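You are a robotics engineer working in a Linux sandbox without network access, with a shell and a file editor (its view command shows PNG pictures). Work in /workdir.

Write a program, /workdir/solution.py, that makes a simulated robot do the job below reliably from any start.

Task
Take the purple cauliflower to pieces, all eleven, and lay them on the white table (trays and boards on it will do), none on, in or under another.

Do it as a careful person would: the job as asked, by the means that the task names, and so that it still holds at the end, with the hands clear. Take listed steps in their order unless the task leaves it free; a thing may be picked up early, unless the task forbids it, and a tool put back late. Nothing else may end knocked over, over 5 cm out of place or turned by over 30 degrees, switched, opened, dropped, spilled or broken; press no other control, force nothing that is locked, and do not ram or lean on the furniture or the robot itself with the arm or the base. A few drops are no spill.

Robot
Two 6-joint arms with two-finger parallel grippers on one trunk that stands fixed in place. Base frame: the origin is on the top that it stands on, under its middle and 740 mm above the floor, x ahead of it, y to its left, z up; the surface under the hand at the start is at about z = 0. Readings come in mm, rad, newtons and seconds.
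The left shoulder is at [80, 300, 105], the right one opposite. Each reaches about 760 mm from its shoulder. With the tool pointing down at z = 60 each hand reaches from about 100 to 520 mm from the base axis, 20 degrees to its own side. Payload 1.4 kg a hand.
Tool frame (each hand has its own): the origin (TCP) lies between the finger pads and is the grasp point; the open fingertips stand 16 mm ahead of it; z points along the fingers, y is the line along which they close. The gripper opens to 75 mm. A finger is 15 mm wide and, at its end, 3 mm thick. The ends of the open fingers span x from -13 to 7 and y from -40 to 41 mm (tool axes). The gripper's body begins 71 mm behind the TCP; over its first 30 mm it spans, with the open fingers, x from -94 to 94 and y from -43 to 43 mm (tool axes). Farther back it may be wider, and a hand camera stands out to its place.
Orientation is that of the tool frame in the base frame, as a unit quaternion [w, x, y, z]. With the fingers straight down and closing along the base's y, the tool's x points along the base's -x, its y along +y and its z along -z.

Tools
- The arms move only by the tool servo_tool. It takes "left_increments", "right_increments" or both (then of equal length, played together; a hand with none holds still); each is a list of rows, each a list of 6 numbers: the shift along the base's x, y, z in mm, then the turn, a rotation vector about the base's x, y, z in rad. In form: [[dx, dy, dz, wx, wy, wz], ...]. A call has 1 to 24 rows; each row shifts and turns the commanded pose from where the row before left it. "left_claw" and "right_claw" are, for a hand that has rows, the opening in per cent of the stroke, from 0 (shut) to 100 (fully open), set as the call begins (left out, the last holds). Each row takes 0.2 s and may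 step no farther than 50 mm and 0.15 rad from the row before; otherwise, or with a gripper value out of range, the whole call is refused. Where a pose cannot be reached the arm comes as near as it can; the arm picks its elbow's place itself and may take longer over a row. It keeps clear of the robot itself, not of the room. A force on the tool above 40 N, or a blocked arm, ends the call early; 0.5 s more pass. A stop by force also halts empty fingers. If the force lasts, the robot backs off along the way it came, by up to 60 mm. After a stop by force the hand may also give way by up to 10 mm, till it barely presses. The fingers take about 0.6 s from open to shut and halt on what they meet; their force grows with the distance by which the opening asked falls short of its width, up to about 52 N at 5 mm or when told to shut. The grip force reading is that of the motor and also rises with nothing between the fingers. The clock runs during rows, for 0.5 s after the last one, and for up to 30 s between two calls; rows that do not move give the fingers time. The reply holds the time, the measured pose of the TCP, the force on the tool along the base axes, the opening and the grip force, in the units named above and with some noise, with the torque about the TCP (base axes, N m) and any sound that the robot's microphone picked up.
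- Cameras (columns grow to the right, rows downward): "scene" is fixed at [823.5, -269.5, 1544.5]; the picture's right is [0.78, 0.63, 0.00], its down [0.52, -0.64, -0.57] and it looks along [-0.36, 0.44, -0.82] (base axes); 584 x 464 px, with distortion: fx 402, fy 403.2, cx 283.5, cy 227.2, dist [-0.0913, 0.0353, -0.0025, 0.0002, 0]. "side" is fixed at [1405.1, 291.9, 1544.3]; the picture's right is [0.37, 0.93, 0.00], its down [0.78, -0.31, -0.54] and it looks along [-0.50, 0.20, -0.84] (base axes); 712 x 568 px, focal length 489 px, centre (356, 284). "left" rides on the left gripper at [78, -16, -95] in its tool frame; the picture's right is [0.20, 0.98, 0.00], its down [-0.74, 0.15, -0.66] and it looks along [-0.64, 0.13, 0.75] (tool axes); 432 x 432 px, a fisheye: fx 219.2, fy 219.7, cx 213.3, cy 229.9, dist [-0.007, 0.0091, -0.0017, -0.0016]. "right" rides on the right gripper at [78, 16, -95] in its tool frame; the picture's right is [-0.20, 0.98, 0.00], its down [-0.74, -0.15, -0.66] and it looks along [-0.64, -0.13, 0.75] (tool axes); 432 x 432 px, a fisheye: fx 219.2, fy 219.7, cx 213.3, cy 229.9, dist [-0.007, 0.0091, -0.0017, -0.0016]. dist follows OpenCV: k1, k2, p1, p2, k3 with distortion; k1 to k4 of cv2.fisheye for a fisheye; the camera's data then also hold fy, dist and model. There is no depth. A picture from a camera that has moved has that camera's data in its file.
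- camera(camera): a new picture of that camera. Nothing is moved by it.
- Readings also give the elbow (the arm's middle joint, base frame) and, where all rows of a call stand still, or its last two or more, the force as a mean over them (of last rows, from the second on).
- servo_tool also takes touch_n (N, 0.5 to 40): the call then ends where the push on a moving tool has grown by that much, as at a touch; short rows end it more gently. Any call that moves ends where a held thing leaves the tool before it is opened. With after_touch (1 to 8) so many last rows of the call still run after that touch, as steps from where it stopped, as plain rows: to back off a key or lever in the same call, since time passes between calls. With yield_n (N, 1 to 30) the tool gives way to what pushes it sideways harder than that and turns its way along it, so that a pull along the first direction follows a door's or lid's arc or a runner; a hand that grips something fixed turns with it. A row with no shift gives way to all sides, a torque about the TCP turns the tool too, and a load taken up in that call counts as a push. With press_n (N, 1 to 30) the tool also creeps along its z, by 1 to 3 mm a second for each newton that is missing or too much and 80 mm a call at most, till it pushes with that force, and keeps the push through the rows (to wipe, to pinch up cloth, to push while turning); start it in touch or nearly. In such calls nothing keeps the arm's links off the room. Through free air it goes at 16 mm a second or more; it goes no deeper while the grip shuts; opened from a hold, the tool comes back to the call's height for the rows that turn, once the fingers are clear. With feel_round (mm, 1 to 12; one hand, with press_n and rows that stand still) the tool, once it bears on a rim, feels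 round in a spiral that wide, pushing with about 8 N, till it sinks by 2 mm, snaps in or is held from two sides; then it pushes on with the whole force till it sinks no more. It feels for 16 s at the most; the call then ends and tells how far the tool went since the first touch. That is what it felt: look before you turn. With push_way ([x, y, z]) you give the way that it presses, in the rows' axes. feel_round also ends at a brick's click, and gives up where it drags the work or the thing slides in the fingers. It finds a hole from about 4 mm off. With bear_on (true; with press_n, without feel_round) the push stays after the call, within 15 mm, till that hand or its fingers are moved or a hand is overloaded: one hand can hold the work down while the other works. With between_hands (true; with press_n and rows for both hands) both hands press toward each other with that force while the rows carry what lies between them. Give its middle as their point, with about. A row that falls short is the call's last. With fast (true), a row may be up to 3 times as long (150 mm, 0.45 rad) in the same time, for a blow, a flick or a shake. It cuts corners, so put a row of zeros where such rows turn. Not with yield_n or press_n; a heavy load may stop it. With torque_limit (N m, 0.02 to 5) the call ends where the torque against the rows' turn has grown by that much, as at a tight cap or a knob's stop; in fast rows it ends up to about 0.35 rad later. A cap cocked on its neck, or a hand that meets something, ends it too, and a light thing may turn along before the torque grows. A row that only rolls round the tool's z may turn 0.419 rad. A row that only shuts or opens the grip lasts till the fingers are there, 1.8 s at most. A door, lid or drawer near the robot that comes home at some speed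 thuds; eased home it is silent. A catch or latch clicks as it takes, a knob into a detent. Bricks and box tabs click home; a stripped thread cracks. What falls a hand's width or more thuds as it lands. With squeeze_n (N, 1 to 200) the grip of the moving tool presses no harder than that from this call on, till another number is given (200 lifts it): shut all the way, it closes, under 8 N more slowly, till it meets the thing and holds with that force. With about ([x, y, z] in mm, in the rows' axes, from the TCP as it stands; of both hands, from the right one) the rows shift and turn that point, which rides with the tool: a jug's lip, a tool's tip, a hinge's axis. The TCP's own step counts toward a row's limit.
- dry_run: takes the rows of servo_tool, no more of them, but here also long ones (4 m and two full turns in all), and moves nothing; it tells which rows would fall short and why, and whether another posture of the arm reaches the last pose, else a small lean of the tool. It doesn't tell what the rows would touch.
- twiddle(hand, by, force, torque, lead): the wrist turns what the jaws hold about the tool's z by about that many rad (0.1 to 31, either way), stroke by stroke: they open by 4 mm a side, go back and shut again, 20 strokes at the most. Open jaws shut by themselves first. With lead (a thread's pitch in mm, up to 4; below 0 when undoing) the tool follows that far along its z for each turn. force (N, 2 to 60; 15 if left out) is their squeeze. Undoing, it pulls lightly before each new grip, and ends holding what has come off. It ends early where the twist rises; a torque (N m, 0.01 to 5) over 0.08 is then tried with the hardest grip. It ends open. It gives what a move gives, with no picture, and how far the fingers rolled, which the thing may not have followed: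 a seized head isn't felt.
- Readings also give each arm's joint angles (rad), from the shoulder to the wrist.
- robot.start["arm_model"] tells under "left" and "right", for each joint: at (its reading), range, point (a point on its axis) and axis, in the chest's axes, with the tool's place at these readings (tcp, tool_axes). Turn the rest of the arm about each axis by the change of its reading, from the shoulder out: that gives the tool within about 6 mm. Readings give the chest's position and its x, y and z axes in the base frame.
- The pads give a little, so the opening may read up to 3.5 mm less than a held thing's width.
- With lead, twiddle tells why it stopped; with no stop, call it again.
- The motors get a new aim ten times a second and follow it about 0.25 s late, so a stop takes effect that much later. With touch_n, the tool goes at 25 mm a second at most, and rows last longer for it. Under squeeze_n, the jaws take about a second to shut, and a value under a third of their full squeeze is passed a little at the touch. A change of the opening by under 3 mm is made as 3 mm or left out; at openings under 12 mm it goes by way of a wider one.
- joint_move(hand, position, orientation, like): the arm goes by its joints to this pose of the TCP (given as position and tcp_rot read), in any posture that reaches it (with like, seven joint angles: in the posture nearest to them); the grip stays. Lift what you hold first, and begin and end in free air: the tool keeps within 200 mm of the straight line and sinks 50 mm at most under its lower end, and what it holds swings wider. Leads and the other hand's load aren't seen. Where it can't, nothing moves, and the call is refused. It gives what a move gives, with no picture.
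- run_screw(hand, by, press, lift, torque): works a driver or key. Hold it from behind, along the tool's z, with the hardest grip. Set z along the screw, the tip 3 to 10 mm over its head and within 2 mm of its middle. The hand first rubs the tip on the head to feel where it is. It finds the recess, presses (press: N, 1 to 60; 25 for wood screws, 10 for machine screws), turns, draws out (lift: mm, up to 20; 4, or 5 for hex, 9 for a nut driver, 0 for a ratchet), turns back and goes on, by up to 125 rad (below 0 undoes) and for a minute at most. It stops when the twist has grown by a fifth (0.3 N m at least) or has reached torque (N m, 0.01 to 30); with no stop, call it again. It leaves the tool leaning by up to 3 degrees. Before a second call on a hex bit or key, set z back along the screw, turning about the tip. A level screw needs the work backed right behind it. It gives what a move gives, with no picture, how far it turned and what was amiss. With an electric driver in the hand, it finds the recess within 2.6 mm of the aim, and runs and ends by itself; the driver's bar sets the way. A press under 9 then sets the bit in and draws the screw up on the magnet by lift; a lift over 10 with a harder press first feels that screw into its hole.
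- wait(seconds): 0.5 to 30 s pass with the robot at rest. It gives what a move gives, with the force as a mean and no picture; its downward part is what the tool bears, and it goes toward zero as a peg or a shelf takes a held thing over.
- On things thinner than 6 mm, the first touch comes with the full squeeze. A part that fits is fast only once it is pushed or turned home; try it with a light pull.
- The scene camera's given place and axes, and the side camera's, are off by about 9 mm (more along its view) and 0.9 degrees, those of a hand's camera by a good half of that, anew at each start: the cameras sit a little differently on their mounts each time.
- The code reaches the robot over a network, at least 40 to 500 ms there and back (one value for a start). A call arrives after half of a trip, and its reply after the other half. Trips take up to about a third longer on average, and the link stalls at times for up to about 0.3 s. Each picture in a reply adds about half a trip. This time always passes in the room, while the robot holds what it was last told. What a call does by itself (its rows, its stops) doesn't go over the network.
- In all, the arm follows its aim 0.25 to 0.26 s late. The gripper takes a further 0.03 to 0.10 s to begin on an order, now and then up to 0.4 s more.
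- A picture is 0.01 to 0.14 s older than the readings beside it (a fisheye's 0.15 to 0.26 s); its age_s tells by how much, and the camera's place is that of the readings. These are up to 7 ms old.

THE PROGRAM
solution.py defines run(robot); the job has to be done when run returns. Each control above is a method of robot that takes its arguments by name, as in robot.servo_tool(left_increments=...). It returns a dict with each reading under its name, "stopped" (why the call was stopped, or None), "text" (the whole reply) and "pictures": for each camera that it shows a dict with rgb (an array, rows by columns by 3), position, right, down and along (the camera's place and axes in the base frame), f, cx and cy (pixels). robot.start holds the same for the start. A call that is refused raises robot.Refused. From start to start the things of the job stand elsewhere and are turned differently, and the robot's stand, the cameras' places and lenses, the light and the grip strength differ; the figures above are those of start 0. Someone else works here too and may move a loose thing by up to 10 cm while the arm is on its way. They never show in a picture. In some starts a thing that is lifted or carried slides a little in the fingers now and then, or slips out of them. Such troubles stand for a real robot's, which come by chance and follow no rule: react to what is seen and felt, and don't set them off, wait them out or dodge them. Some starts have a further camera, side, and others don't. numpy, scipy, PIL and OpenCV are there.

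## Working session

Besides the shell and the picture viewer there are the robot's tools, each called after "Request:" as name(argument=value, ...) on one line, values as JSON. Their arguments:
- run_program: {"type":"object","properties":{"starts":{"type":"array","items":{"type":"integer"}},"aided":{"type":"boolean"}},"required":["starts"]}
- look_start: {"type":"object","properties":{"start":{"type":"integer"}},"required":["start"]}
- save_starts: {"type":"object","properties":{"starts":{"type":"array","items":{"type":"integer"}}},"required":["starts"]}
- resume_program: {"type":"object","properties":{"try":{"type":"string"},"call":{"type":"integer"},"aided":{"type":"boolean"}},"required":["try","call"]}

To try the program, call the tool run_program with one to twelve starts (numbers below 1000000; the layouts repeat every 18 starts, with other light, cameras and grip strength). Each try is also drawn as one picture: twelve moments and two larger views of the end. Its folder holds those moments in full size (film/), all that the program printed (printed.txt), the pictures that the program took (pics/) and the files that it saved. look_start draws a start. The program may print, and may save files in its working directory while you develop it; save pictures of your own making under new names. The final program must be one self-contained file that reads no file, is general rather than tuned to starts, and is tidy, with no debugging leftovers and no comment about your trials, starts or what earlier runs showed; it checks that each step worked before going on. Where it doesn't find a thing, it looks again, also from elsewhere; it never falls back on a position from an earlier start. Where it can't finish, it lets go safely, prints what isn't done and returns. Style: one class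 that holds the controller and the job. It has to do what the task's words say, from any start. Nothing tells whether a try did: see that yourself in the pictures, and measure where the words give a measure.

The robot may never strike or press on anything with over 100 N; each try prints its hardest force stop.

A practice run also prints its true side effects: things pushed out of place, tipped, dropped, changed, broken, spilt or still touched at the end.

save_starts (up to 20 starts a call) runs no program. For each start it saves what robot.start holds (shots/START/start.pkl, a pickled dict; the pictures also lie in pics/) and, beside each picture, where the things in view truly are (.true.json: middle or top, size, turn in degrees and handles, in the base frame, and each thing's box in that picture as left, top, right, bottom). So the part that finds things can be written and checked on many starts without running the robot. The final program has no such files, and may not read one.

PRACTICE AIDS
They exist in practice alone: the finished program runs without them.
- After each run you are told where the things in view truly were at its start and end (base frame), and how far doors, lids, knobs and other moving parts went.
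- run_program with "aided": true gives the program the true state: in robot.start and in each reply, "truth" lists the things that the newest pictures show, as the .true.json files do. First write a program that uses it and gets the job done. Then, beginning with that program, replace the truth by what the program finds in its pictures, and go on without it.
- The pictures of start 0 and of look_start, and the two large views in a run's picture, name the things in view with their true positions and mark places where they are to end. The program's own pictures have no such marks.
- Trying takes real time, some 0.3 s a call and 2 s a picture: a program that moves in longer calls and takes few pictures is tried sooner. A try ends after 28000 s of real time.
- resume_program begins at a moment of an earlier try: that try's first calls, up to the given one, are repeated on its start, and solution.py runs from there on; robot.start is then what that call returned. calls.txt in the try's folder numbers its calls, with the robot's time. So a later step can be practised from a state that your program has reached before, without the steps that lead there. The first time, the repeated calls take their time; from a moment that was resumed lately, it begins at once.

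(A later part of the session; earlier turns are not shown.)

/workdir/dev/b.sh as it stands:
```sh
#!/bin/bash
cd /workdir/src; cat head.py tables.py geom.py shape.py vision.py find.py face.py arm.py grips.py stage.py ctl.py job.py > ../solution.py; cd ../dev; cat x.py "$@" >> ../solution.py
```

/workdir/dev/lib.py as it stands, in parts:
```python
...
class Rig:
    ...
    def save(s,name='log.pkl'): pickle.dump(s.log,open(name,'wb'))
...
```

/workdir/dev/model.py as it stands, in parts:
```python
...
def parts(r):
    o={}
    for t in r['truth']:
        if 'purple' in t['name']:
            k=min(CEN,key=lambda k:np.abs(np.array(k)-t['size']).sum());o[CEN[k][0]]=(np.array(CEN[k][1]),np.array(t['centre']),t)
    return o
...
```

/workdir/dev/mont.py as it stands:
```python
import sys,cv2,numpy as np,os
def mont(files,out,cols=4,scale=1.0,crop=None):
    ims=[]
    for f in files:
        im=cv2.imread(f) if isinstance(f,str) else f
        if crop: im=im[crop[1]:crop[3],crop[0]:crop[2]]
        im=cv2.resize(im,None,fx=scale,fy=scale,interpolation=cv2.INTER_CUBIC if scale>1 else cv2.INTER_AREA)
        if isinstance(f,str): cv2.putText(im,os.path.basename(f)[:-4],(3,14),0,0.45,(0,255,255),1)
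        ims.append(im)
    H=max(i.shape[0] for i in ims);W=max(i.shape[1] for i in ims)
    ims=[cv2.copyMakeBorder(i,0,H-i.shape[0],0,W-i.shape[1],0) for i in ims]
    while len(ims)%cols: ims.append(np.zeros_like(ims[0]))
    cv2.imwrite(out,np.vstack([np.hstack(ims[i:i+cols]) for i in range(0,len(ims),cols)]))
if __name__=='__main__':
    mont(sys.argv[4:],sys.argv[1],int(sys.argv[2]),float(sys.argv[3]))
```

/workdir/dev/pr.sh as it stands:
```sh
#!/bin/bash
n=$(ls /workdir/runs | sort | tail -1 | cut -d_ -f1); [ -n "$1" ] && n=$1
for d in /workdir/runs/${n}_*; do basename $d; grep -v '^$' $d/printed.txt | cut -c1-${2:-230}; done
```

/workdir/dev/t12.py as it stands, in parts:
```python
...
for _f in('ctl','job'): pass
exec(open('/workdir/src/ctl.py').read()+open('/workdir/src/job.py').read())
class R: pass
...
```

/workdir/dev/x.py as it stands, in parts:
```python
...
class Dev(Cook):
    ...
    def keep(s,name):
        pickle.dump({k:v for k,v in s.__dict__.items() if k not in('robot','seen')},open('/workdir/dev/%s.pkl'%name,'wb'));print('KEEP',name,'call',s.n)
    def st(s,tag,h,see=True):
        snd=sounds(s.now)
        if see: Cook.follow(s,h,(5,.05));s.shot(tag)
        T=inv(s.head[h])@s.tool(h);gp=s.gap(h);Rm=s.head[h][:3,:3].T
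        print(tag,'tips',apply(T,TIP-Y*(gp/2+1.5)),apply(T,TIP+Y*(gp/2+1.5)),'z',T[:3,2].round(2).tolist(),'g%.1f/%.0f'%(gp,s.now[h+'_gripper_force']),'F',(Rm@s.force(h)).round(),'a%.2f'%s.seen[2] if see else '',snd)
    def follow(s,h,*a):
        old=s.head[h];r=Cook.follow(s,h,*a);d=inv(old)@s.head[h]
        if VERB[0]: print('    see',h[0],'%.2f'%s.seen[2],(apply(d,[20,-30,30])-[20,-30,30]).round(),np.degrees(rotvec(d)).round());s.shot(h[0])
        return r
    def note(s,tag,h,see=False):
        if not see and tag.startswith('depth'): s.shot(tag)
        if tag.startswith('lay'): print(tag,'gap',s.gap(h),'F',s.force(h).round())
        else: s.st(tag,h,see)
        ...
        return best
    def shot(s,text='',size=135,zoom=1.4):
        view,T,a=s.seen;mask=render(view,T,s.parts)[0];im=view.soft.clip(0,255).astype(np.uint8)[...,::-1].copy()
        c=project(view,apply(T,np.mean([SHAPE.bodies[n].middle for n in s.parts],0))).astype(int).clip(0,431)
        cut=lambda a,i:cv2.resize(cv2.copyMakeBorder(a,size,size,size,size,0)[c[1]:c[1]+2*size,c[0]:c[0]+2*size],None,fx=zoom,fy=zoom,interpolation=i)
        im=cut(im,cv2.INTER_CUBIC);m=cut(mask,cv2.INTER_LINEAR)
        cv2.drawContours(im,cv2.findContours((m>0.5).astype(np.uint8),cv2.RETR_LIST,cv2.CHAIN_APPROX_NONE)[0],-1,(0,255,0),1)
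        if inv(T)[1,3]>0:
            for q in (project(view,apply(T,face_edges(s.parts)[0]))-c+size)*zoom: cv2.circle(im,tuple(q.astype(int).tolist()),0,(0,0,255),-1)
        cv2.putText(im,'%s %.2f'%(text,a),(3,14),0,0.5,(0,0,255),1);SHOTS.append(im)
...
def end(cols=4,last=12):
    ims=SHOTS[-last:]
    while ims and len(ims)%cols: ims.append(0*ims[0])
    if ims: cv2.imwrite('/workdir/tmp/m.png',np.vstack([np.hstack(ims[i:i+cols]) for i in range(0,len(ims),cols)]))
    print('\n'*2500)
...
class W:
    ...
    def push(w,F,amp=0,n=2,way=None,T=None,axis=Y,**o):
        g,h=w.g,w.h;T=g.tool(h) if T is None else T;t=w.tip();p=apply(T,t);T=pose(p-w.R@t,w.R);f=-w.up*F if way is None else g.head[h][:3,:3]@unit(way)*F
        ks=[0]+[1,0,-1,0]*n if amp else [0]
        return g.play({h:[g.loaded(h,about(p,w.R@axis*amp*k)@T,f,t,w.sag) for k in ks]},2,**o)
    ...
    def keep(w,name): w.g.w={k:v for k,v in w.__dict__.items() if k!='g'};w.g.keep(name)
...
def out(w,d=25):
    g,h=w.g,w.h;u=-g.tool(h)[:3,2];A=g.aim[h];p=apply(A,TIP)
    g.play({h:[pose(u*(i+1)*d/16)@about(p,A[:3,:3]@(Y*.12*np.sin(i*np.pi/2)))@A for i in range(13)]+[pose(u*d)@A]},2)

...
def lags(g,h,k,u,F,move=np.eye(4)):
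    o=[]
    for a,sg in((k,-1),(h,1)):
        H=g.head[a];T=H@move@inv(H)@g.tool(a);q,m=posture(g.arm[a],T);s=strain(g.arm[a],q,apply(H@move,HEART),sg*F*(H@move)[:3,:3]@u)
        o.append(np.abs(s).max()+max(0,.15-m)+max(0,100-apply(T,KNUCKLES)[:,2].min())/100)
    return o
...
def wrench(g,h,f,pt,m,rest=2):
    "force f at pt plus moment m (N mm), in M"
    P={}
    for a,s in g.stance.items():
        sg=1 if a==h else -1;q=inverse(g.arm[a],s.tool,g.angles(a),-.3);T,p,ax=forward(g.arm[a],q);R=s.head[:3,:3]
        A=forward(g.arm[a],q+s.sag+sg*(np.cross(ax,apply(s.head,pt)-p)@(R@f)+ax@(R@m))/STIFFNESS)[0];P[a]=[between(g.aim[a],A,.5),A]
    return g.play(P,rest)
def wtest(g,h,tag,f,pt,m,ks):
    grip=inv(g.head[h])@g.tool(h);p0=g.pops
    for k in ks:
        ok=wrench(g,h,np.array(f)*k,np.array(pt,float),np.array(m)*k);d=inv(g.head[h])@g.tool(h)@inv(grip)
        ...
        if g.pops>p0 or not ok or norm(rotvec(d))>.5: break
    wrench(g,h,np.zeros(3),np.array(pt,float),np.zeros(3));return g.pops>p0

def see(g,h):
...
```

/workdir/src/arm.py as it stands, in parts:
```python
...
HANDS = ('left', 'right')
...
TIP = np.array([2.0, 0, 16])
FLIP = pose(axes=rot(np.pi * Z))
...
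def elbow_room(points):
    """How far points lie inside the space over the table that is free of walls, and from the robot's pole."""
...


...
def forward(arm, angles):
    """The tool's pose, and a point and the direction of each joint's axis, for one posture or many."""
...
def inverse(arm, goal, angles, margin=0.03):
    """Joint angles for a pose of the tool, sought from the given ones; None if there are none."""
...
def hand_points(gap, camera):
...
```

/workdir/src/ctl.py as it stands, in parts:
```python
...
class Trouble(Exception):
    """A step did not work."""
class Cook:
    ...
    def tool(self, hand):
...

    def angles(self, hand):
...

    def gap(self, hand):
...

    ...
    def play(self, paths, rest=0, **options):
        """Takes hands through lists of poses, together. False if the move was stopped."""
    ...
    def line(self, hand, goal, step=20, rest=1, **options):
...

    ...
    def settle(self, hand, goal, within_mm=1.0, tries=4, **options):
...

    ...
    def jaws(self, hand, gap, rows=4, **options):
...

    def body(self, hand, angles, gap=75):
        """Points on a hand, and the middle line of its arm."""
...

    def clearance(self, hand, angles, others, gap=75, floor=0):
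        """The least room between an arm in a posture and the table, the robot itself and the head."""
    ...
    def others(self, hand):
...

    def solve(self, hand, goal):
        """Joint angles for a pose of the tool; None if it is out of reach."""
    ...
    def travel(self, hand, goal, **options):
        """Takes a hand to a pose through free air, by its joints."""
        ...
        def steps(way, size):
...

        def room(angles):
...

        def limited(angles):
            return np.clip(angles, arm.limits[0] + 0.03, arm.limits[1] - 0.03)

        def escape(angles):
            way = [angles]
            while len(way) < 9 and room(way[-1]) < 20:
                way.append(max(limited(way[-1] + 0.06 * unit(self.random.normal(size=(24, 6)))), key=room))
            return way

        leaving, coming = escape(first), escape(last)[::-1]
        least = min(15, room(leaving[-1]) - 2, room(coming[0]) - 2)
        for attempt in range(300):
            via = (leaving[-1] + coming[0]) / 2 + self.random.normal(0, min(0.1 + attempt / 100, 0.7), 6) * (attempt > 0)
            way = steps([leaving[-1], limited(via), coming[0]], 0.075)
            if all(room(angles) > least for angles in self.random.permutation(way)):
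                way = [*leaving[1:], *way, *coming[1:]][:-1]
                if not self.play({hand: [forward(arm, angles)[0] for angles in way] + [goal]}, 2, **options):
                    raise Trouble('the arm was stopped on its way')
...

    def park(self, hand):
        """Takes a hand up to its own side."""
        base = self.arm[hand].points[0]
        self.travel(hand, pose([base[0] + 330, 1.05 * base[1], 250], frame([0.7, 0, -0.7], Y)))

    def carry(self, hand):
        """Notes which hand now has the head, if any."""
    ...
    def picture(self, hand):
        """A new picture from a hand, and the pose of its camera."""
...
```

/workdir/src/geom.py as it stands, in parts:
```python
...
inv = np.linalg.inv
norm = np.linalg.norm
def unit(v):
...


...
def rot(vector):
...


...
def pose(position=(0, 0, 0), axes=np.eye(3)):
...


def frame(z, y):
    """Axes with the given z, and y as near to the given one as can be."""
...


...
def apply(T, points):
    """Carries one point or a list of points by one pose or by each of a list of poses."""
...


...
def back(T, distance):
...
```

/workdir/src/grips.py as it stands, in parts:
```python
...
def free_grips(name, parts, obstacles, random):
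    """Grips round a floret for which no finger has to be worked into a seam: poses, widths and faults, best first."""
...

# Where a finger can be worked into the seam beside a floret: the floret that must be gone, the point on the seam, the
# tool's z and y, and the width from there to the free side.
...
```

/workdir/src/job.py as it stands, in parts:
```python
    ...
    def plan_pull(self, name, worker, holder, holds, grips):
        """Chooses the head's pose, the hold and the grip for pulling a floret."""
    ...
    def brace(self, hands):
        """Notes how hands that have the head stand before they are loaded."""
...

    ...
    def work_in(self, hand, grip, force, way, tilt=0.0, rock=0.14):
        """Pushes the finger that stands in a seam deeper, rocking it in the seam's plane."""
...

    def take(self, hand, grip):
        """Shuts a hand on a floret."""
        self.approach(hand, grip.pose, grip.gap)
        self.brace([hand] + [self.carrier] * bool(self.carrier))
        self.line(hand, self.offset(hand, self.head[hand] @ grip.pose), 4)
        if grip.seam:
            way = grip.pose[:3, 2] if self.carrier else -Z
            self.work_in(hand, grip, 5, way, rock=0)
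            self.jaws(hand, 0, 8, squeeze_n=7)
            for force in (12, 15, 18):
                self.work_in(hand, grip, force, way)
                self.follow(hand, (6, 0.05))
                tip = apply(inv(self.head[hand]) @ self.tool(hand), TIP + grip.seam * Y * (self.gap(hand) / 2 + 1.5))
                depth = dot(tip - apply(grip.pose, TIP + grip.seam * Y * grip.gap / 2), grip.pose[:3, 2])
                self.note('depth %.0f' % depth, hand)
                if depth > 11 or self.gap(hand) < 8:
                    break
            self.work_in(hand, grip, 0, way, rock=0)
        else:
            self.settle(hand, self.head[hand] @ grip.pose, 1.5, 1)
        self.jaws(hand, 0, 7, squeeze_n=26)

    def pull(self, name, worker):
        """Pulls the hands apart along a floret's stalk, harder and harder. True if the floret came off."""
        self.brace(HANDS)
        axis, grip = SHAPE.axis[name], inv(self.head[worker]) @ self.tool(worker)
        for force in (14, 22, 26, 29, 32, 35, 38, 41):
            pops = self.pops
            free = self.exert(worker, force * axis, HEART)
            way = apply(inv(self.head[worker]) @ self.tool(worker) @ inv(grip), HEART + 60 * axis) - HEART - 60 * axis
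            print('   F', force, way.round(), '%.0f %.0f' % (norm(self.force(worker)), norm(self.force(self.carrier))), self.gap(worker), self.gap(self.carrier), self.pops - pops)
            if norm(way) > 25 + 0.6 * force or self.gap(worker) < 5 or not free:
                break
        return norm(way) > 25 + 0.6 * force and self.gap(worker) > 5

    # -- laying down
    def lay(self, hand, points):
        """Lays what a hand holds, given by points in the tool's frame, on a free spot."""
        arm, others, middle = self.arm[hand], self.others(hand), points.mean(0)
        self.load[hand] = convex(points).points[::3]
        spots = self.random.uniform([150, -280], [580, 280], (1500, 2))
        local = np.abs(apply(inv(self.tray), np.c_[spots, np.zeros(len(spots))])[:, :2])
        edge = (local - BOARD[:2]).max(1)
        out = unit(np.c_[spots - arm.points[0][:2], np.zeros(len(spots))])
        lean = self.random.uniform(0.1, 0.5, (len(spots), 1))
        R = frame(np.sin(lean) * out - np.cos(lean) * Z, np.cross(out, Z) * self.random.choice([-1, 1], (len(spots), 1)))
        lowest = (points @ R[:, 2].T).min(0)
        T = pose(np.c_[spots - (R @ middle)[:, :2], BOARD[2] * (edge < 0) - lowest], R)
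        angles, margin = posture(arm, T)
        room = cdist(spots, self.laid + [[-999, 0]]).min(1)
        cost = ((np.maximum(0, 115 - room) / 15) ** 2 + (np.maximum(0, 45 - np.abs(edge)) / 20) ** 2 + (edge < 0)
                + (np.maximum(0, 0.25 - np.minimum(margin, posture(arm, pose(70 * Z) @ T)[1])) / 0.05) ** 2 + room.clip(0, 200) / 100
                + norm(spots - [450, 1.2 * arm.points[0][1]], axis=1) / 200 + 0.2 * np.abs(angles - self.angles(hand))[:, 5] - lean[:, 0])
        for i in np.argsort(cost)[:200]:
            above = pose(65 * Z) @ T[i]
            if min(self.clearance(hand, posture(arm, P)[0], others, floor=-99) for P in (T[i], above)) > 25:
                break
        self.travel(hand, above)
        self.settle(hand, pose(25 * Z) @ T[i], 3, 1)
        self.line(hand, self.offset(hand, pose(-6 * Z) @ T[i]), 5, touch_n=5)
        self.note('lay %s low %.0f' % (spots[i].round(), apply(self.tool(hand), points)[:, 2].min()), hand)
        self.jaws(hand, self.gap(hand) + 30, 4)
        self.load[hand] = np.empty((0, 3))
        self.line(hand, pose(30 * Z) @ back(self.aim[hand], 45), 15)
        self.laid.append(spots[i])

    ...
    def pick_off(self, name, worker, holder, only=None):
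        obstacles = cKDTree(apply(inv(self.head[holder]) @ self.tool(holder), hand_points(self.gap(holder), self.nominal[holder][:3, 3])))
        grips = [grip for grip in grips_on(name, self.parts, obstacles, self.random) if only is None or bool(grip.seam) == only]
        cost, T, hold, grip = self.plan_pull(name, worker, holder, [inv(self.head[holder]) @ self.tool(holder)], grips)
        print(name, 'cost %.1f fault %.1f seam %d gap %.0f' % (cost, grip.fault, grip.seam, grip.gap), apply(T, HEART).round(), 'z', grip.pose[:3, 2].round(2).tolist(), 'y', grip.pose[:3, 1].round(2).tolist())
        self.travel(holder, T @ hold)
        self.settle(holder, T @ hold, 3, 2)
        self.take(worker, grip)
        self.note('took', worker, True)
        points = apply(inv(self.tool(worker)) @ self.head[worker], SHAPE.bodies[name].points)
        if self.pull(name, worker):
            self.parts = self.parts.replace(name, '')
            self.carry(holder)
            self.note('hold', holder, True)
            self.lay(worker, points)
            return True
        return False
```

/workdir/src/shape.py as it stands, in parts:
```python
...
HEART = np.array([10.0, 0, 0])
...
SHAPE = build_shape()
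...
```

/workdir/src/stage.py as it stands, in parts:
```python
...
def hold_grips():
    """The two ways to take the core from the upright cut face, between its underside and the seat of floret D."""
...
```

```bash
cd /workdir; python3 - <<'E'
s=open('src/grips.py').read()
a=s.index('# Where a finger can be worked')
s=s[:a]+'''# Where a finger can be worked into the seam beside a floret: the floret, the one that must be gone, the point on the
# seam, the tool's z and y, the width from there to the free side, and the fault of such a grip.
SEAMS = [('D', '', [26, -43, 70], [-0.15, 0.2, -0.96], [0.12, -1, 0], 41, 2.0),
         ('G', 'D', [-22, -15, 69], [0.24, 0.25, -0.94], [-0.96, 0, -0.25], 31, 2.0),
         ('B', 'D', [75, -13, 36], [-0.72, 0.23, -0.66], [0.68, 0.05, -0.73], 42, 2.0),
         ('B', '', [61, -44, 42], [-0.62, 0.38, -0.68], [0, -0.87, -0.49], 50, 2.5),
         ('I', '', [-32, -39, 38], [0.6, 0.37, -0.71], [0, -0.89, -0.45], 48, 2.5),
         ('J', '', [-32, -38, 40], [0.6, 0.71, -0.37], [0, 0.45, 0.89], 48, 2.5)]


def grips_on(name, parts, obstacles, random):
    """Ways to take a floret: the tool's pose, the opening to come with, the fault, and the side of the finger, if any,
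    that has to be worked into a seam."""
    grips = [SimpleNamespace(pose=T, gap=min(width + 16, 75), fault=fault, seam=0)
             for T, width, fault in zip(*free_grips(name, parts, obstacles, random))]
    for floret, gone, point, z, y, width, fault in SEAMS:
        if floret == name and not set(gone) & set(parts):
            axes = frame(z, y)
            middle = point - axes[:, 1] * ((width + 8) / 2 + 1.5)
            grips += [SimpleNamespace(pose=pose(middle - R @ TIP, R), gap=width + 8, fault=fault, seam=side)
                      for side, R in ((1, axes), (-1, axes @ FLIP[:3, :3]))]
    return grips
'''
open('src/grips.py','w').write(s)
s=open('src/job.py').read()
a=s.index('        if grip.seam:\n            way ='); b=s.index('        else:\n            self.settle(hand, self.head[hand] @ grip.pose, 1.5, 1)')
s=s[:a]+'''        if grip.seam:
            way = -SHAPE.axis[name] if self.carrier else -Z
            self.work_in(hand, grip, 5, way, rock=0)
            self.note('press', hand, True)
            self.jaws(hand, 0, 8, squeeze_n=7)
            self.note('shut', hand, True)
            self.work_in(hand, grip, 12, way)
            self.note('wig', hand, True)
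            self.jaws(hand, 0, 4, squeeze_n=18)
            self.work_in(hand, grip, 0, way, rock=0)
'''+s[b:]
s=s.replace("def take(self, hand, grip)","def take(self, hand, name, grip)").replace("self.take(worker, grip)","self.take(worker, name, grip)")
s=s.replace("if only is None or bool(grip.seam) == only]","if only is None or only(grip)]")
open('src/job.py','w').write(s)
E
cat > dev/f11.py <<'E'
def run(robot):
    g=Dev(robot,'c0_G1');h,k='left','right';w=W.__new__(W);w.__dict__.update(g.w);w.g=g;VERB[0]=0
    g.tray=g.board[h];g.laid=[np.array([387,297.])]
    g.picture(k);g.park(k);g.jaws(h,0,4,squeeze_n=18);w.push(14,.14);w.R=g.tool(h)[:3,:3];w.push(0);g.follow(h);g.carry(h)
    g.line(h,pose(60*Z)@g.aim[h],10);g.st('lifted',h)
    G=SimpleNamespace(pose=inv(g.head[h])@g.tool(h),gap=g.gap(h),fault=0,seam=0)
    cost,T,hold,_=g.plan_pull('G',h,k,hold_grips()[:1],[G]);print(cost,T[:3,3],hold[:3,0])
    g.travel(h,T@G.pose);g.settle(h,T@G.pose,3,2);g.hold(k,hold)
    g.jaws(h,0,4,squeeze_n=26);g.st('w',h);g.carry(k)
    points=apply(inv(g.tool(h))@g.head[h],SHAPE.bodies['G'].points)
    if g.pull('G',h):
        g.parts=g.parts.replace('G','');g.carry(k);g.st('hold',k);g.lay(h,points);g.keep('c0_offG')
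        try:
            ok=g.pick_off('B',h,k,lambda x:x.seam and x.fault==2);see(g,h)
            if ok: g.keep('c0_offB')
        except Trouble as t: print('TROUBLE',t)
    end(4,12)
E
dev/b.sh f11.py
```

```text
(no output)
```

Request:
resume_program(try="079_start0", call=98, aided=true)

```text
start 0: the program ran to its end; ended at 260 s after 76 calls; force stops 0; side effects: cf core is still touched; picture: runs/087_start0/film.png
truly, at the start (base frame, mm): white table top [468.0, -45.0, 0.0], turned 0.0 degrees; purple cauliflower middle [436.0, 103.0, 31.0], turned 4.0 degrees; purple floret middle [498.0, 108.0, 30.0], turned 4.0 degrees; purple floret middle [487.0, 105.0, 55.0], turned 4.0 degrees; purple floret middle [488.0, 82.0, 33.0], turned 4.0 degrees; purple floret middle [461.0, 104.0, 71.0], turned 4.0 degrees; purple floret middle [467.0, 81.0, 56.0], turned 4.0 degrees; purple floret middle [464.0, 65.0, 32.0], turned 4.0 degrees; purple floret middle [435.0, 95.0, 67.0], turned 4.0 degrees; purple floret middle [438.0, 69.0, 38.0], turned 4.0 degrees; purple floret middle [417.0, 98.0, 55.0], turned 4.0 degrees; purple floret middle [419.0, 80.0, 35.0], turned 4.0 degrees; yellow parts board middle [458.0, 87.0, 6.0], turned -176.0 degrees
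truly, at the end (base frame, mm): white table top [468.0, -45.0, 0.0], turned 0.0 degrees; purple cauliflower middle [532.0, -70.0, 91.0], turned 151.0 degrees; purple floret middle [479.0, -40.0, 102.0], turned 151.0 degrees; purple floret middle [302.0, 254.0, 14.0], turned 66.0 degrees; purple floret middle [501.0, -24.0, 98.0], turned 151.0 degrees; purple floret middle [387.0, 297.0, 27.0], turned -97.0 degrees; purple floret middle [525.0, -33.0, 116.0], turned 151.0 degrees; purple floret middle [529.0, -23.0, 89.0], turned 151.0 degrees; purple floret middle [511.0, 262.0, 26.0], turned -98.0 degrees; purple floret middle [550.0, -40.0, 91.0], turned 151.0 degrees; purple floret middle [557.0, -74.0, 109.0], turned 151.0 degrees; purple floret middle [559.0, -59.0, 86.0], turned 151.0 degrees; yellow parts board middle [458.0, 87.0, 6.0], turned -176.0 degrees
```

```bash
cd /workdir; dev/pr.sh
```

```text
087_start0
lifted tips [  7.1 -16.5  70.3] [-16.5 -15.9  63.4] z [0.28, 0.27, -0.92] g21.6/15 F [-1. -3. -4.] a0.61 
5.439575918403386 [274.3 -24.7 229.7] [ 1.  -0.3  0. ]
in tips [ 20.1 -16.6 -13.3] [ 20.2 -16.4  47.7] z [-0.25, -0.97, 0.0] g58.0/0 F [-0.  1.  0.]  
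shut tips [ 17.6 -17.1  -0.4] [ 17.8 -17.1  39.4] z [-0.25, -0.97, 0.0] g36.8/44 F [0. 1. 0.] a0.52 
w tips [  8.3 -15.7  70.3] [-14.9 -16.   64.3] z [0.24, 0.28, -0.93] g20.9/23 F [-1. -1. -2.] a0.64 
   F 14 [-1. -1.  6.] 13 11 20.9 36.8 0
   F 22 [ 18.  72. 134.] 5 4 20.9 36.8 1
hold tips [ 17.2 -17.5  -0.2] [ 17.2 -18.2  39.6] z [-0.24, -0.97, -0.02] g36.8/44 F [0. 0. 4.] a0.52 heard: pop
STOP stopped in row 9 (left hand): the force on the tool changed by as much as was asked; the c
lay [498. 263.] low -4 gap 20.9 F [0. 0. 2.]
KEEP c0_offG call 135
B cost 9.1 fault 2.0 seam -1 gap 50 [402. -10. 236.] z [-0.72, 0.23, -0.66] y [-0.68, -0.05, 0.73]
press tips [ 74.  -12.2  35.9] [ 37.2 -14.7  75.1] z [-0.72, 0.23, -0.66] g50.8/0 F [ 3. -2.  2.] a0.54 
shut tips [ 69.4 -12.2  37.6] [ 45.5 -13.7  63.1] z [-0.72, 0.23, -0.66] g32.0/5 F [ 2. -2.  2.] a0.51 
wig tips [ 65.8 -10.5  37.3] [ 42.1 -12.2  62.7] z [-0.71, 0.28, -0.64] g31.7/4 F [ 8. -5.  7.] a0.48 
took tips [ 67.5 -13.1  41.8] [ 47.  -15.   64.5] z [-0.73, 0.26, -0.64] g27.6/23 F [ 1. -1. -0.] a0.43 
   F 14 [ 5. -2.  5.] 13 13 27.6 36.8 0
   F 22 [ 6. -4.  8.] 21 21 27.6 36.8 0
   F 26 [ 7. -5. 10.] 24 24 27.6 36.8 0
   F 29 [ 7. -7. 12.] 27 27 27.6 36.8 0
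   F 32 [ 8. -8. 16.] 29 29 27.6 36.6 0
   F 35 [182.  35. 187.] 2 1 27.6 36.6 1
hold tips [ 17.2 -17.5  -0.1] [ 17.2 -18.2  39.5] z [-0.24, -0.97, -0.02] g36.6/42 F [ 1. -0.  1.] a0.37 heard: pop
lay [287. 245.] low -2 gap 27.6 F [0. 1. 1.]
     
KEEP c0_offB call 174
```

```bash
cd /workdir; cat > dev/f11.py <<'E'
def run(robot):
    g=Dev(robot,'c0_offB');h,k='left','right';VERB[0]=1
    try:
        for n in 'ACEFH':
            ok=g.pick_off(n,h,k,lambda x:not x.seam);see(g,h)
            if not ok: break
            g.keep('c0_off'+n)
    except Trouble as t: print('TROUBLE',t)
    end(5,25)
E
sed -i "s/def shot(s,text='',size=135,zoom=1.4)/def shot(s,text='',size=135,zoom=1.0)/" dev/x.py
python3 - <<'E'
s=open('/workdir/src/job.py').read()
s=s.replace("""            print('   F', force, way.round(), '%.0f %.0f' % (norm(self.force(worker)), norm(self.force(self.carrier))), self.gap(worker), self.gap(self.carrier), self.pops - pops)
            if norm(way) > 25 + 0.6 * force or self.gap(worker) < 5 or not free:
                break
""","""            if norm(way) > 25 + 0.6 * force or self.gap(worker) < 5 or not free:
                break
        print('   F', force, way.round(), '%.0f %.0f' % (norm(self.force(worker)), norm(self.force(self.carrier))), self.gap(worker), self.gap(self.carrier), self.pops - pops)
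""").replace("""        for force in (14, 22, 26, 29, 32, 35, 38, 41):
            pops = self.pops
""","""        pops = self.pops
        for force in (14, 22, 26, 29, 32, 35, 38, 41):
""")
open('/workdir/src/job.py','w').write(s)
E
dev/b.sh f11.py
```

```text
(no output)
```

Request:
resume_program(try="087_start0", call=174, aided=true)

```text
start 0: the program ran to its end; ended at 268 s after 3 calls; force stops 0; side effects: cf core is still touched; picture: runs/088_start0/film.png
truly, at the start (base frame, mm): white table top [468.0, -45.0, 0.0], turned 0.0 degrees; purple cauliflower middle [436.0, 103.0, 31.0], turned 4.0 degrees; purple floret middle [498.0, 108.0, 30.0], turned 4.0 degrees; purple floret middle [487.0, 105.0, 55.0], turned 4.0 degrees; purple floret middle [488.0, 82.0, 33.0], turned 4.0 degrees; purple floret middle [461.0, 104.0, 71.0], turned 4.0 degrees; purple floret middle [467.0, 81.0, 56.0], turned 4.0 degrees; purple floret middle [464.0, 65.0, 32.0], turned 4.0 degrees; purple floret middle [435.0, 95.0, 67.0], turned 4.0 degrees; purple floret middle [438.0, 69.0, 38.0], turned 4.0 degrees; purple floret middle [417.0, 98.0, 55.0], turned 4.0 degrees; purple floret middle [419.0, 80.0, 35.0], turned 4.0 degrees; yellow parts board middle [458.0, 87.0, 6.0], turned -176.0 degrees
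truly, at the end (base frame, mm): white table top [468.0, -45.0, 0.0], turned 0.0 degrees; purple cauliflower middle [453.0, 85.0, 111.0], turned -157.0 degrees; purple floret middle [396.0, 61.0, 119.0], turned -157.0 degrees; purple floret middle [302.0, 254.0, 14.0], turned 66.0 degrees; purple floret middle [397.0, 87.0, 109.0], turned -157.0 degrees; purple floret middle [387.0, 297.0, 27.0], turned -97.0 degrees; purple floret middle [416.0, 105.0, 126.0], turned -157.0 degrees; purple floret middle [414.0, 108.0, 98.0], turned -157.0 degrees; purple floret middle [511.0, 262.0, 26.0], turned -98.0 degrees; purple floret middle [439.0, 116.0, 102.0], turned -157.0 degrees; purple floret middle [468.0, 106.0, 127.0], turned -157.0 degrees; purple floret middle [461.0, 112.0, 101.0], turned -157.0 degrees; yellow parts board middle [458.0, 87.0, 6.0], turned -176.0 degrees
```

```bash
cd /workdir; dev/pr.sh
```

```text
088_start0
A cost 7.4 fault 0.3 seam 0 gap 54 [442.  60. 117.] z [-0.9, 0.34, -0.28] y [-0.22, 0.19, 0.96]
TROUBLE no free way
```

View /workdir/tmp/m.png

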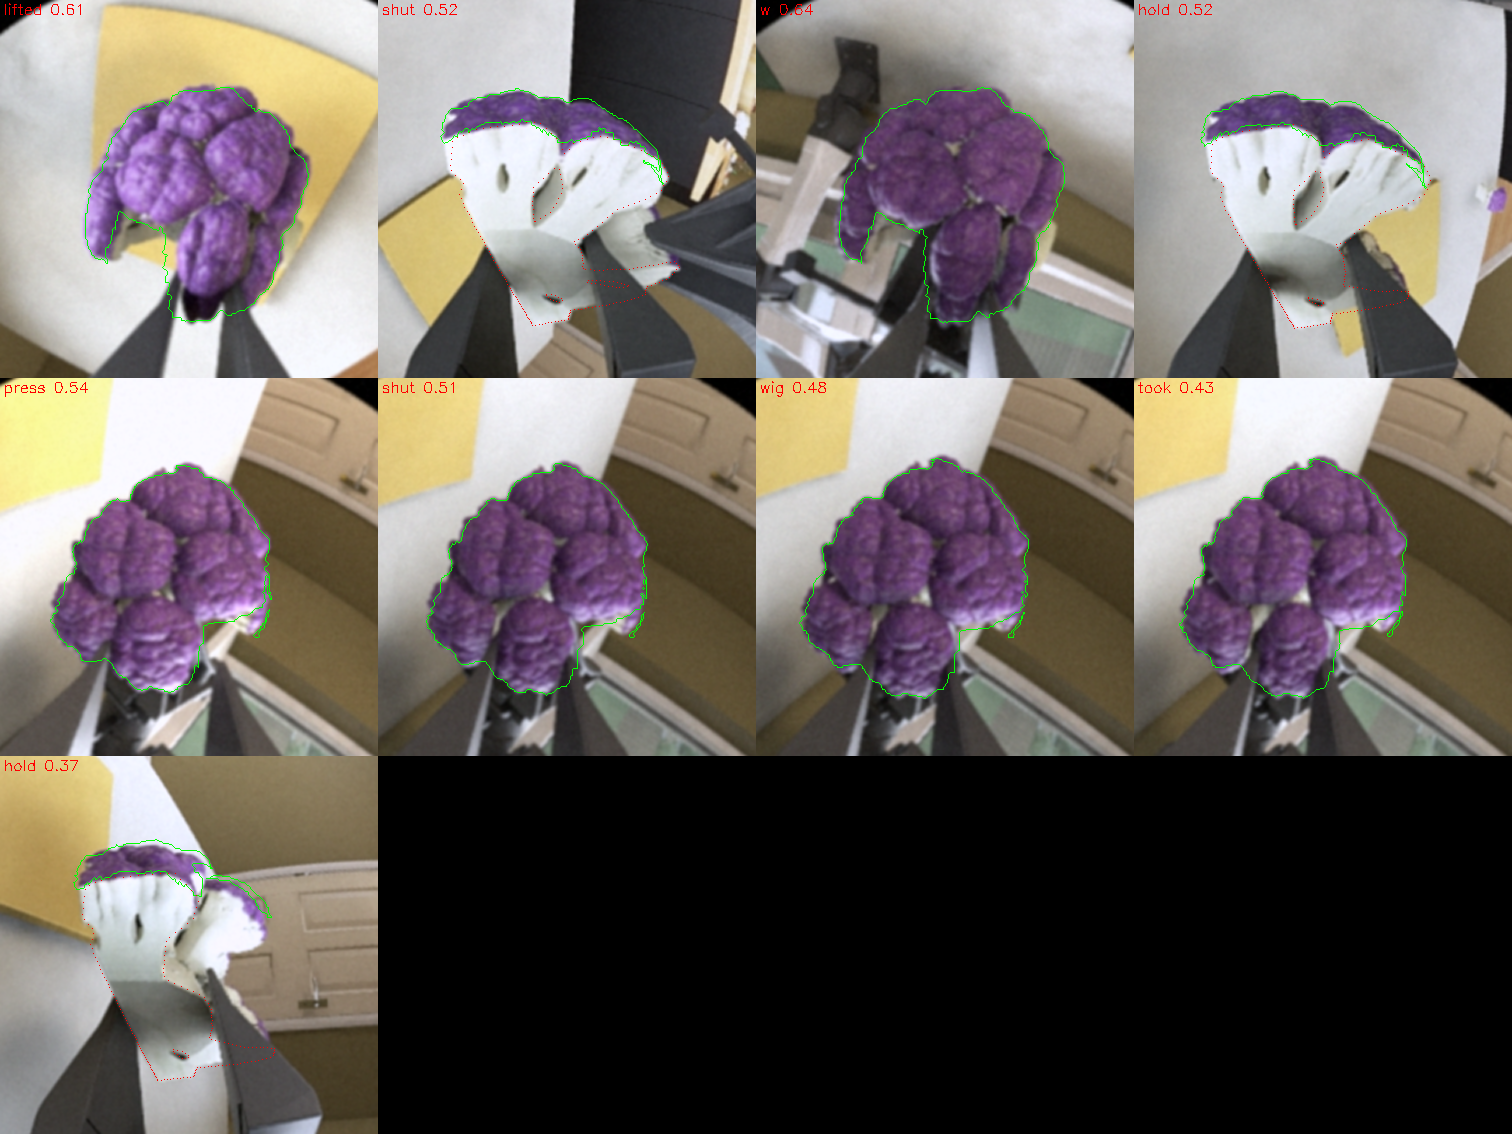

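```bash
cd /workdir; cat > dev/off.py <<'E'
"offline: a perfect robot without pictures"
exec(open('/workdir/dev/load.py').read())
exec(open('/workdir/src/ctl.py').read()+open('/workdir/src/job.py').read())
exec(open('/workdir/dev/x.py').read())
class Fake:
    def __init__(s): s.start={};s.rows=0
    def servo_tool(s,**a):
        g=s.g;out=dict(stopped=None,text='')
        for h in HANDS:
            if h+'_increments' in a:
                T=s.T[h];q=s.q[h]
                for r in a[h+'_increments']:
                    T=pose(T[:3,3]+r[:3],rot(r[3:])@T[:3,:3]);n=inverse(g.arm[h],T,q,0);s.rows+=1
                    if n is not None: q=n
                s.T[h]=T;s.q[h]=q;x,y,z,w=Rotation.from_matrix(T[:3,:3]).as_quat()
                out.update({h+'_position':T[:3,3],h+'_tcp_rot':[w,x,y,z],h+'_joint angles':np.insert(q,2,0)})
                if h+'_claw' in a: out[h+'_finger_gap']=a[h+'_claw']*.75
        return out
def offline(name):
    f=Fake();g=Dev(f,name);f.g=g;f.T=dict(g.aim);f.q={h:g.angles(h) for h in HANDS};return g
E
cat > dev/t13.py <<'E'
exec(open('/workdir/dev/off.py').read())
g=offline('c0_offB');h,k='left','right';name='A'
obstacles = cKDTree(apply(inv(g.head[k]) @ g.tool(k), hand_points(g.gap(k), g.nominal[k][:3, 3])))
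grips=[x for x in grips_on(name,g.parts,obstacles,g.random) if not x.seam]
cost,T,hold,grip=g.plan_pull(name,h,k,[inv(g.head[k])@g.tool(k)],grips);print(cost,T)
g.travel(k,T@hold)
goal=g.head[h]@back(grip.pose,60);q=g.solve(h,goal);print(goal,q,g.angles(h),g.clearance(h,q,g.others(h),floor=55),g.clearance(h,g.angles(h),g.others(h),floor=55))
print([round(g.clearance(h,a,g.others(h),floor=55)) for a in np.linspace(g.angles(h),q,20)])
t=time.time();g.travel(h,goal);print(time.time()-t)
E
python3 dev/t13.py
```

```text
7.46599317645726 [[ -1.    0.2   0.1 478.9]
 [ -0.2  -0.9   0.4 -54.3]
 [  0.1   0.4   0.9 133.7]
 [  0.    0.    0.    1. ]]
[[  0.1   0.3   0.9 373.3]
 [  0.9   0.4  -0.2 -27.6]
 [ -0.5   0.8  -0.2 156.1]
 [  0.    0.    0.    1. ]] [ 1.1  0.2  2.1 -0.3  2.5 -0.8] [ 0.2 -0.4  2.2  0.9  1.6 -0. ] -11.414126564495199 25.284272008858864
[25, 36, 34, 32, 31, 31, 31, 32, 33, 35, 27, 21, 13, 3, -8, -17, -25, -25, -19, -11]
0.13762331008911133
```

```bash
cd /workdir; cat >> dev/t13.py <<'E'
def comps(self,hand,angles,gap=75,floor=55):
        others=self.others(hand);points, links = self.body(hand, angles, gap)
        shoulder = self.arm[hand].points[0]
        return np.round([points[:, 2].min() - floor, links[6:, 2].min() - 58,
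                elbow_room(points), elbow_room(links) - 35,
                norm(points - np.c_[np.tile(shoulder[:2], (len(points), 1)), points[:, 2].clip(0, 130)], axis=1).min() - 75,
                cdist(points, links[:8]).min() - 50, cdist(points, others[0]).min() - 35, cdist(links, others[1]).min() - 100,
                cdist(points, others[1]).min() - 60, cdist(links, others[0]).min() - 60])
print(comps(g,h,q));print(forward(g.arm[h],q)[1],g.arm[h].lengths)
E
python3 dev/t13.py | tail -8; grep -n "def test" dev/t3.py; cat dev/t3.py | head -30
```

```text
0.15272736549377441
[ 50. 150. 105.  81. 233. 174. -11. 124. 105.  81.]
[[ 60.1 300.1  64.2]
 [ 68.4 281.9 105.1]
 [ 91.  232.5 363.4]
 [183.7  30.5 244. ]
 [218.4 -45.3 253. ]
 [245.7 -39.2 208. ]] [264.  252.3  74. ]
exec(open('/workdir/dev/load.py').read())
s=start_of(0);chest=pose(s['chest position'],np.array(s['chest axes']).T);arm={h:make_arm(s['arm_model'][h],chest) for h in HANDS}
rn=np.random.default_rng(0)
def show(name,parts,G,f,hold=None):
    t=time.time();H=hold_grips() if hold is None else hold_grips()[[hold]]
    T,pk,c=stage([arm['right'],arm['left']],[H,G],f,SHAPE.axis[name],rn)
    o=[]
    for h,g,sg in(('right',H[pk[0]],-1),('left',G[pk[1]],1)):
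        q,m=posture(arm[h],T@g);b=q+strain(arm[h],q,apply(T,HEART),sg*38*T[:3,:3]@SHAPE.axis[name])
        o.append('z%s m%.2f jump %.0f lag %.2f q5 %.1f'%((T@g)[:3,2].round(1).tolist(),m,norm(forward(arm[h],b)[0][:3,3]-(T@g)[:3,3]),np.abs(b-q).max(),q[4]-1.57))
    print(name,'cost %.1f fault %.1f'%(c,f[pk[1]]),pk,apply(T,HEART).round(),*o,'%.1fs'%(time.time()-t))
R=frame([-0.02,0.45,-0.89],[0.03,-0.89,-0.45]);G=np.array([pose(np.array([57,-46,44])-22*R[:,1]+12*R[:,2]-A@TIP,A) for A in(R,R@FLIP[:3,:3])])
for hold in(0,1):
    show('B','',G,np.zeros(2),hold)
    parts='ACEFHIJK'
    for n in 'ACIJHFE':
        g,w,f=free_grips(n,parts,rn)
        if len(g): show(n,parts,g[:40],f[:40],hold)
        else: print(n,'none')
        parts=parts.replace(n,'')
```

```bash
cd /workdir; python3 -c "
from PIL import Image
a=Image.open('runs/087_start0/film/10_248s.png') if 0 else None
import glob
fs=sorted(glob.glob('runs/087_start0/film/*'));print(fs)
ims=[Image.open(f).crop((60,180,400,464)).resize((510,426)) for f in fs[3:12:1]]
m=Image.new('RGB',(1530,1278))
for i,x in enumerate(ims): m.paste(x,(i%3*510,i//3*426))
m.resize((1200,1002)).save('tmp/a.png')"
```

```text
['runs/087_start0/film/00_134s.png', 'runs/087_start0/film/01_142s.png', 'runs/087_start0/film/02_151s.png', 'runs/087_start0/film/03_173s.png', 'runs/087_start0/film/04_183s.png', 'runs/087_start0/film/05_194s.png', 'runs/087_start0/film/06_206s.png', 'runs/087_start0/film/07_217s.png', 'runs/087_start0/film/08_230s.png', 'runs/087_start0/film/09_256s.png', 'runs/087_start0/film/10_260s.png', 'runs/087_start0/film/11_260s.png']
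```

View /workdir/tmp/a.png

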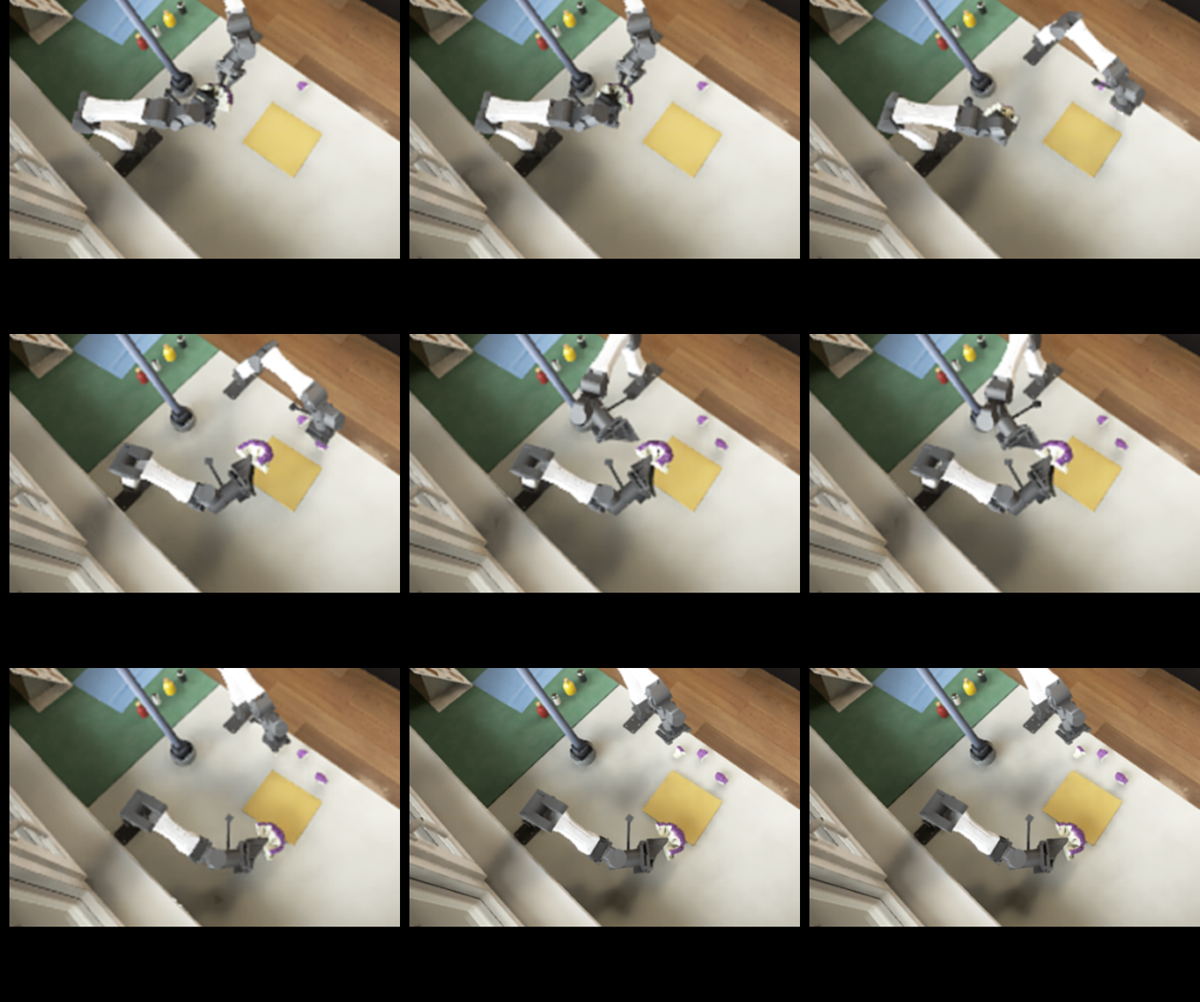

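```bash
cd /workdir; python3 - <<'E'
s=open('src/ctl.py').read()
a=s.index('        leaving, coming = escape(first)'); b=s.index('    def park')
s=s[:a]+'''        for wanted in (15, 8, 0, -8):
            leaving, coming = escape(first), escape(last)[::-1]
            least = min(wanted, room(leaving[-1]) - 2, room(coming[0]) - 2)
            for attempt in range(200):
                vias = np.linspace(leaving[-1], coming[0], 3 + attempt % 2)[1:-1]
                vias += self.random.normal(0, min(0.1 + attempt / 100, 0.7), vias.shape) * (attempt > 0)
                way = steps([leaving[-1], *limited(vias), coming[0]], 0.075)
                if all(room(angles) > least for angles in self.random.permutation(way)):
                    way = [*leaving[1:], *way, *coming[1:]][:-1]
                    if not self.play({hand: [forward(arm, angles)[0] for angles in way] + [goal]}, 2, **options):
                        raise Trouble('the arm was stopped on its way')
                    return
        raise Trouble('no free way')

'''+s[b:]
open('src/ctl.py','w').write(s)
s=open('src/job.py').read()
s=s.replace("[150, -280], [580, 280]","[150, -250], [580, 250]")
open('src/job.py','w').write(s)
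E
rm tmp/m.png; dev/b.sh f11.py
```

```text
(no output)
```

Request:
resume_program(try="087_start0", call=174, aided=true)

```text
start 0: the program ran to its end; ended at 306 s after 28 calls; force stops 0; side effects: cf core is still touched; floret p1 is still touched; picture: runs/089_start0/film.png
truly, at the start (base frame, mm): white table top [468.0, -45.0, 0.0], turned 0.0 degrees; purple cauliflower middle [436.0, 103.0, 31.0], turned 4.0 degrees; purple floret middle [498.0, 108.0, 30.0], turned 4.0 degrees; purple floret middle [487.0, 105.0, 55.0], turned 4.0 degrees; purple floret middle [488.0, 82.0, 33.0], turned 4.0 degrees; purple floret middle [461.0, 104.0, 71.0], turned 4.0 degrees; purple floret middle [467.0, 81.0, 56.0], turned 4.0 degrees; purple floret middle [464.0, 65.0, 32.0], turned 4.0 degrees; purple floret middle [435.0, 95.0, 67.0], turned 4.0 degrees; purple floret middle [438.0, 69.0, 38.0], turned 4.0 degrees; purple floret middle [417.0, 98.0, 55.0], turned 4.0 degrees; purple floret middle [419.0, 80.0, 35.0], turned 4.0 degrees; yellow parts board middle [458.0, 87.0, 6.0], turned -176.0 degrees
truly, at the end (base frame, mm): white table top [468.0, -45.0, 0.0], turned 0.0 degrees; purple cauliflower middle [454.0, 88.0, 113.0], turned -158.0 degrees; purple floret middle [397.0, 64.0, 121.0], turned -158.0 degrees; purple floret middle [302.0, 254.0, 14.0], turned 66.0 degrees; purple floret middle [398.0, 91.0, 112.0], turned -158.0 degrees; purple floret middle [387.0, 297.0, 27.0], turned -97.0 degrees; purple floret middle [417.0, 108.0, 129.0], turned -158.0 degrees; purple floret middle [416.0, 111.0, 101.0], turned -158.0 degrees; purple floret middle [511.0, 262.0, 26.0], turned -98.0 degrees; purple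 floret middle [441.0, 119.0, 105.0], turned -158.0 degrees; purple floret middle [470.0, 109.0, 130.0], turned -158.0 degrees; purple floret middle [463.0, 115.0, 104.0], turned -158.0 degrees; yellow parts board middle [458.0, 87.0, 6.0], turned -176.0 degrees
```

```bash
cd /workdir; dev/pr.sh
```

```text
089_start0
A cost 7.4 fault 0.3 seam 0 gap 54 [442.  60. 117.] z [-0.9, 0.34, -0.28] y [-0.22, 0.19, 0.96]
    see l 0.67 [ 9. -2. -1.] [ 2. -0.  1.]
    see l 0.62 [ 3. -1.  1.] [-0. -1.  0.]
    see l 0.61 [ 2. -2. -2.] [-1. -2.  0.]
took tips [60.9 -6.2 -2.2] [53.9 -1.  26.6] z [-0.89, 0.36, -0.28] g27.1/24 F [ 1. -1.  1.] a0.62 
STOP stopped in row 4 (right hand): the arm was blocked; the commanded pose is now the measured
   F 35 [ 5. -3.  4.] 30 29 26.9 36.6 0
     
```

```bash
cd /workdir; cat > dev/f12.py <<'E'
def run(robot):
    g=Dev(robot,'c0_offB');h,k='left','right';VERB[0]=0
    def pull(name,worker):
        g.keep('c0_preA');g.brace(HANDS);u=SHAPE.axis['A'];c=HEART+55*u;print(lags(g,h,k,u,38))
        s1=unit(np.cross(u,Z))*-1;s2=np.cross(u,s1);print(s1,s2)
        if wtest(g,h,'side+y',s1,c,[0,0,0],[15,20,24,27]): return
        for m,t in((s1,'m1'),(s2,'m2'),(u,'tw')):
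            for sg in(1,-1):
                p0=g.pops;wrench(g,h,u*14,HEART,np.zeros(3));wrench(g,h,u*25,HEART,np.zeros(3));wrench(g,h,u*25,HEART,m*sg*500)
                print(t,sg,g.pops-p0,(g.head[h][:3,:3].T@g.force(h)).round(),(g.head[h][:3,:3].T@g.now[h+'_moment']).round(2).tolist(),g.gap(h),g.gap(k))
                if g.pops>p0: return
    g.pull=pull
    Dev.keep=lambda s,name:(pickle.dump({k:v for k,v in s.__dict__.items() if k not in('robot','seen','pull')},open('/workdir/dev/%s.pkl'%name,'wb')),print('KEEP',name,'call',s.n))
    g.pick_off('A',h,k,lambda x:not x.seam)
    end()
E
dev/b.sh f12.py
```

```text
(no output)
```

Request:
resume_program(try="087_start0", call=174)

```text
start 0: the program ran to its end; ended at 323 s after 41 calls; force stops 0; side effects: cf core is still touched; floret p1 is still touched; floret p5 is still touched; picture: runs/090_start0/film.png
truly, at the start (base frame, mm): white table top [468.0, -45.0, 0.0], turned 0.0 degrees; purple cauliflower middle [436.0, 103.0, 31.0], turned 4.0 degrees; purple floret middle [498.0, 108.0, 30.0], turned 4.0 degrees; purple floret middle [487.0, 105.0, 55.0], turned 4.0 degrees; purple floret middle [488.0, 82.0, 33.0], turned 4.0 degrees; purple floret middle [461.0, 104.0, 71.0], turned 4.0 degrees; purple floret middle [467.0, 81.0, 56.0], turned 4.0 degrees; purple floret middle [464.0, 65.0, 32.0], turned 4.0 degrees; purple floret middle [435.0, 95.0, 67.0], turned 4.0 degrees; purple floret middle [438.0, 69.0, 38.0], turned 4.0 degrees; purple floret middle [417.0, 98.0, 55.0], turned 4.0 degrees; purple floret middle [419.0, 80.0, 35.0], turned 4.0 degrees; yellow parts board middle [458.0, 87.0, 6.0], turned -176.0 degrees
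truly, at the end (base frame, mm): white table top [468.0, -45.0, 0.0], turned 0.0 degrees; purple cauliflower middle [453.0, 91.0, 117.0], turned -155.0 degrees; purple floret middle [397.0, 65.0, 126.0], turned -155.0 degrees; purple floret middle [302.0, 254.0, 14.0], turned 66.0 degrees; purple floret middle [397.0, 91.0, 117.0], turned -155.0 degrees; purple floret middle [387.0, 297.0, 27.0], turned -97.0 degrees; purple floret middle [415.0, 110.0, 134.0], turned -155.0 degrees; purple floret middle [413.0, 113.0, 106.0], turned -155.0 degrees; purple floret middle [511.0, 262.0, 26.0], turned -98.0 degrees; purple floret middle [438.0, 122.0, 109.0], turned -155.0 degrees; purple floret middle [468.0, 112.0, 133.0], turned -155.0 degrees; purple floret middle [460.0, 118.0, 108.0], turned -155.0 degrees; yellow parts board middle [458.0, 87.0, 6.0], turned -176.0 degrees
```

```bash
cd /workdir; dev/pr.sh
```

```text
090_start0
A cost 7.4 fault 0.3 seam 0 gap 54 [442.  60. 117.] z [-0.9, 0.34, -0.28] y [-0.22, 0.19, 0.96]
took tips [57.9 -6.2 -1.6] [51.5 -1.1 27.2] z [-0.9, 0.34, -0.26] g26.9/24 F [ 1. -2.  1.] a0.68 
KEEP c0_preA call 193
[np.float64(0.48490545311346234), np.float64(0.26966836170671293)]
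[ 0.2  1.  -0. ] [-0.2  0.1  1. ]
   side+y 15 [ 3. 12. -1.] [ 4. -2. -2.] M [0.19, -0.0, 0.26] 26.2 36.6 0
   side+y 20 [ 4. 15. -1.] [ 5. -2. -2.] M [0.21, -0.07, 0.19] 26.2 36.6 0
STOP stopped in row 1 (left hand): the arm was blocked (arm near the other arm); the commanded 
   side+y 24 [ 3.  9. -2.] [ 4. -1. -1.] M [0.12, -0.03, -0.05] 26.0 36.6 0
m1 1 0 [-20.   4.  -5.] [0.19, -0.12, -0.06] 26.0 36.6
m1 -1 0 [-20.   3.  -6.] [0.44, 0.45, -0.15] 26.0 36.6
m2 1 0 [-21.   4.  -6.] [0.34, 0.14, -0.21] 26.0 36.6
m2 -1 0 [-20.   2.  -5.] [0.32, 0.18, -0.09] 26.0 36.6
tw 1 0 [-20.   2.  -5.] [-0.11, 0.17, -0.24] 26.0 36.6
tw -1 0 [-20.   3.  -5.] [0.6, 0.2, -0.04] 26.0 36.6
```

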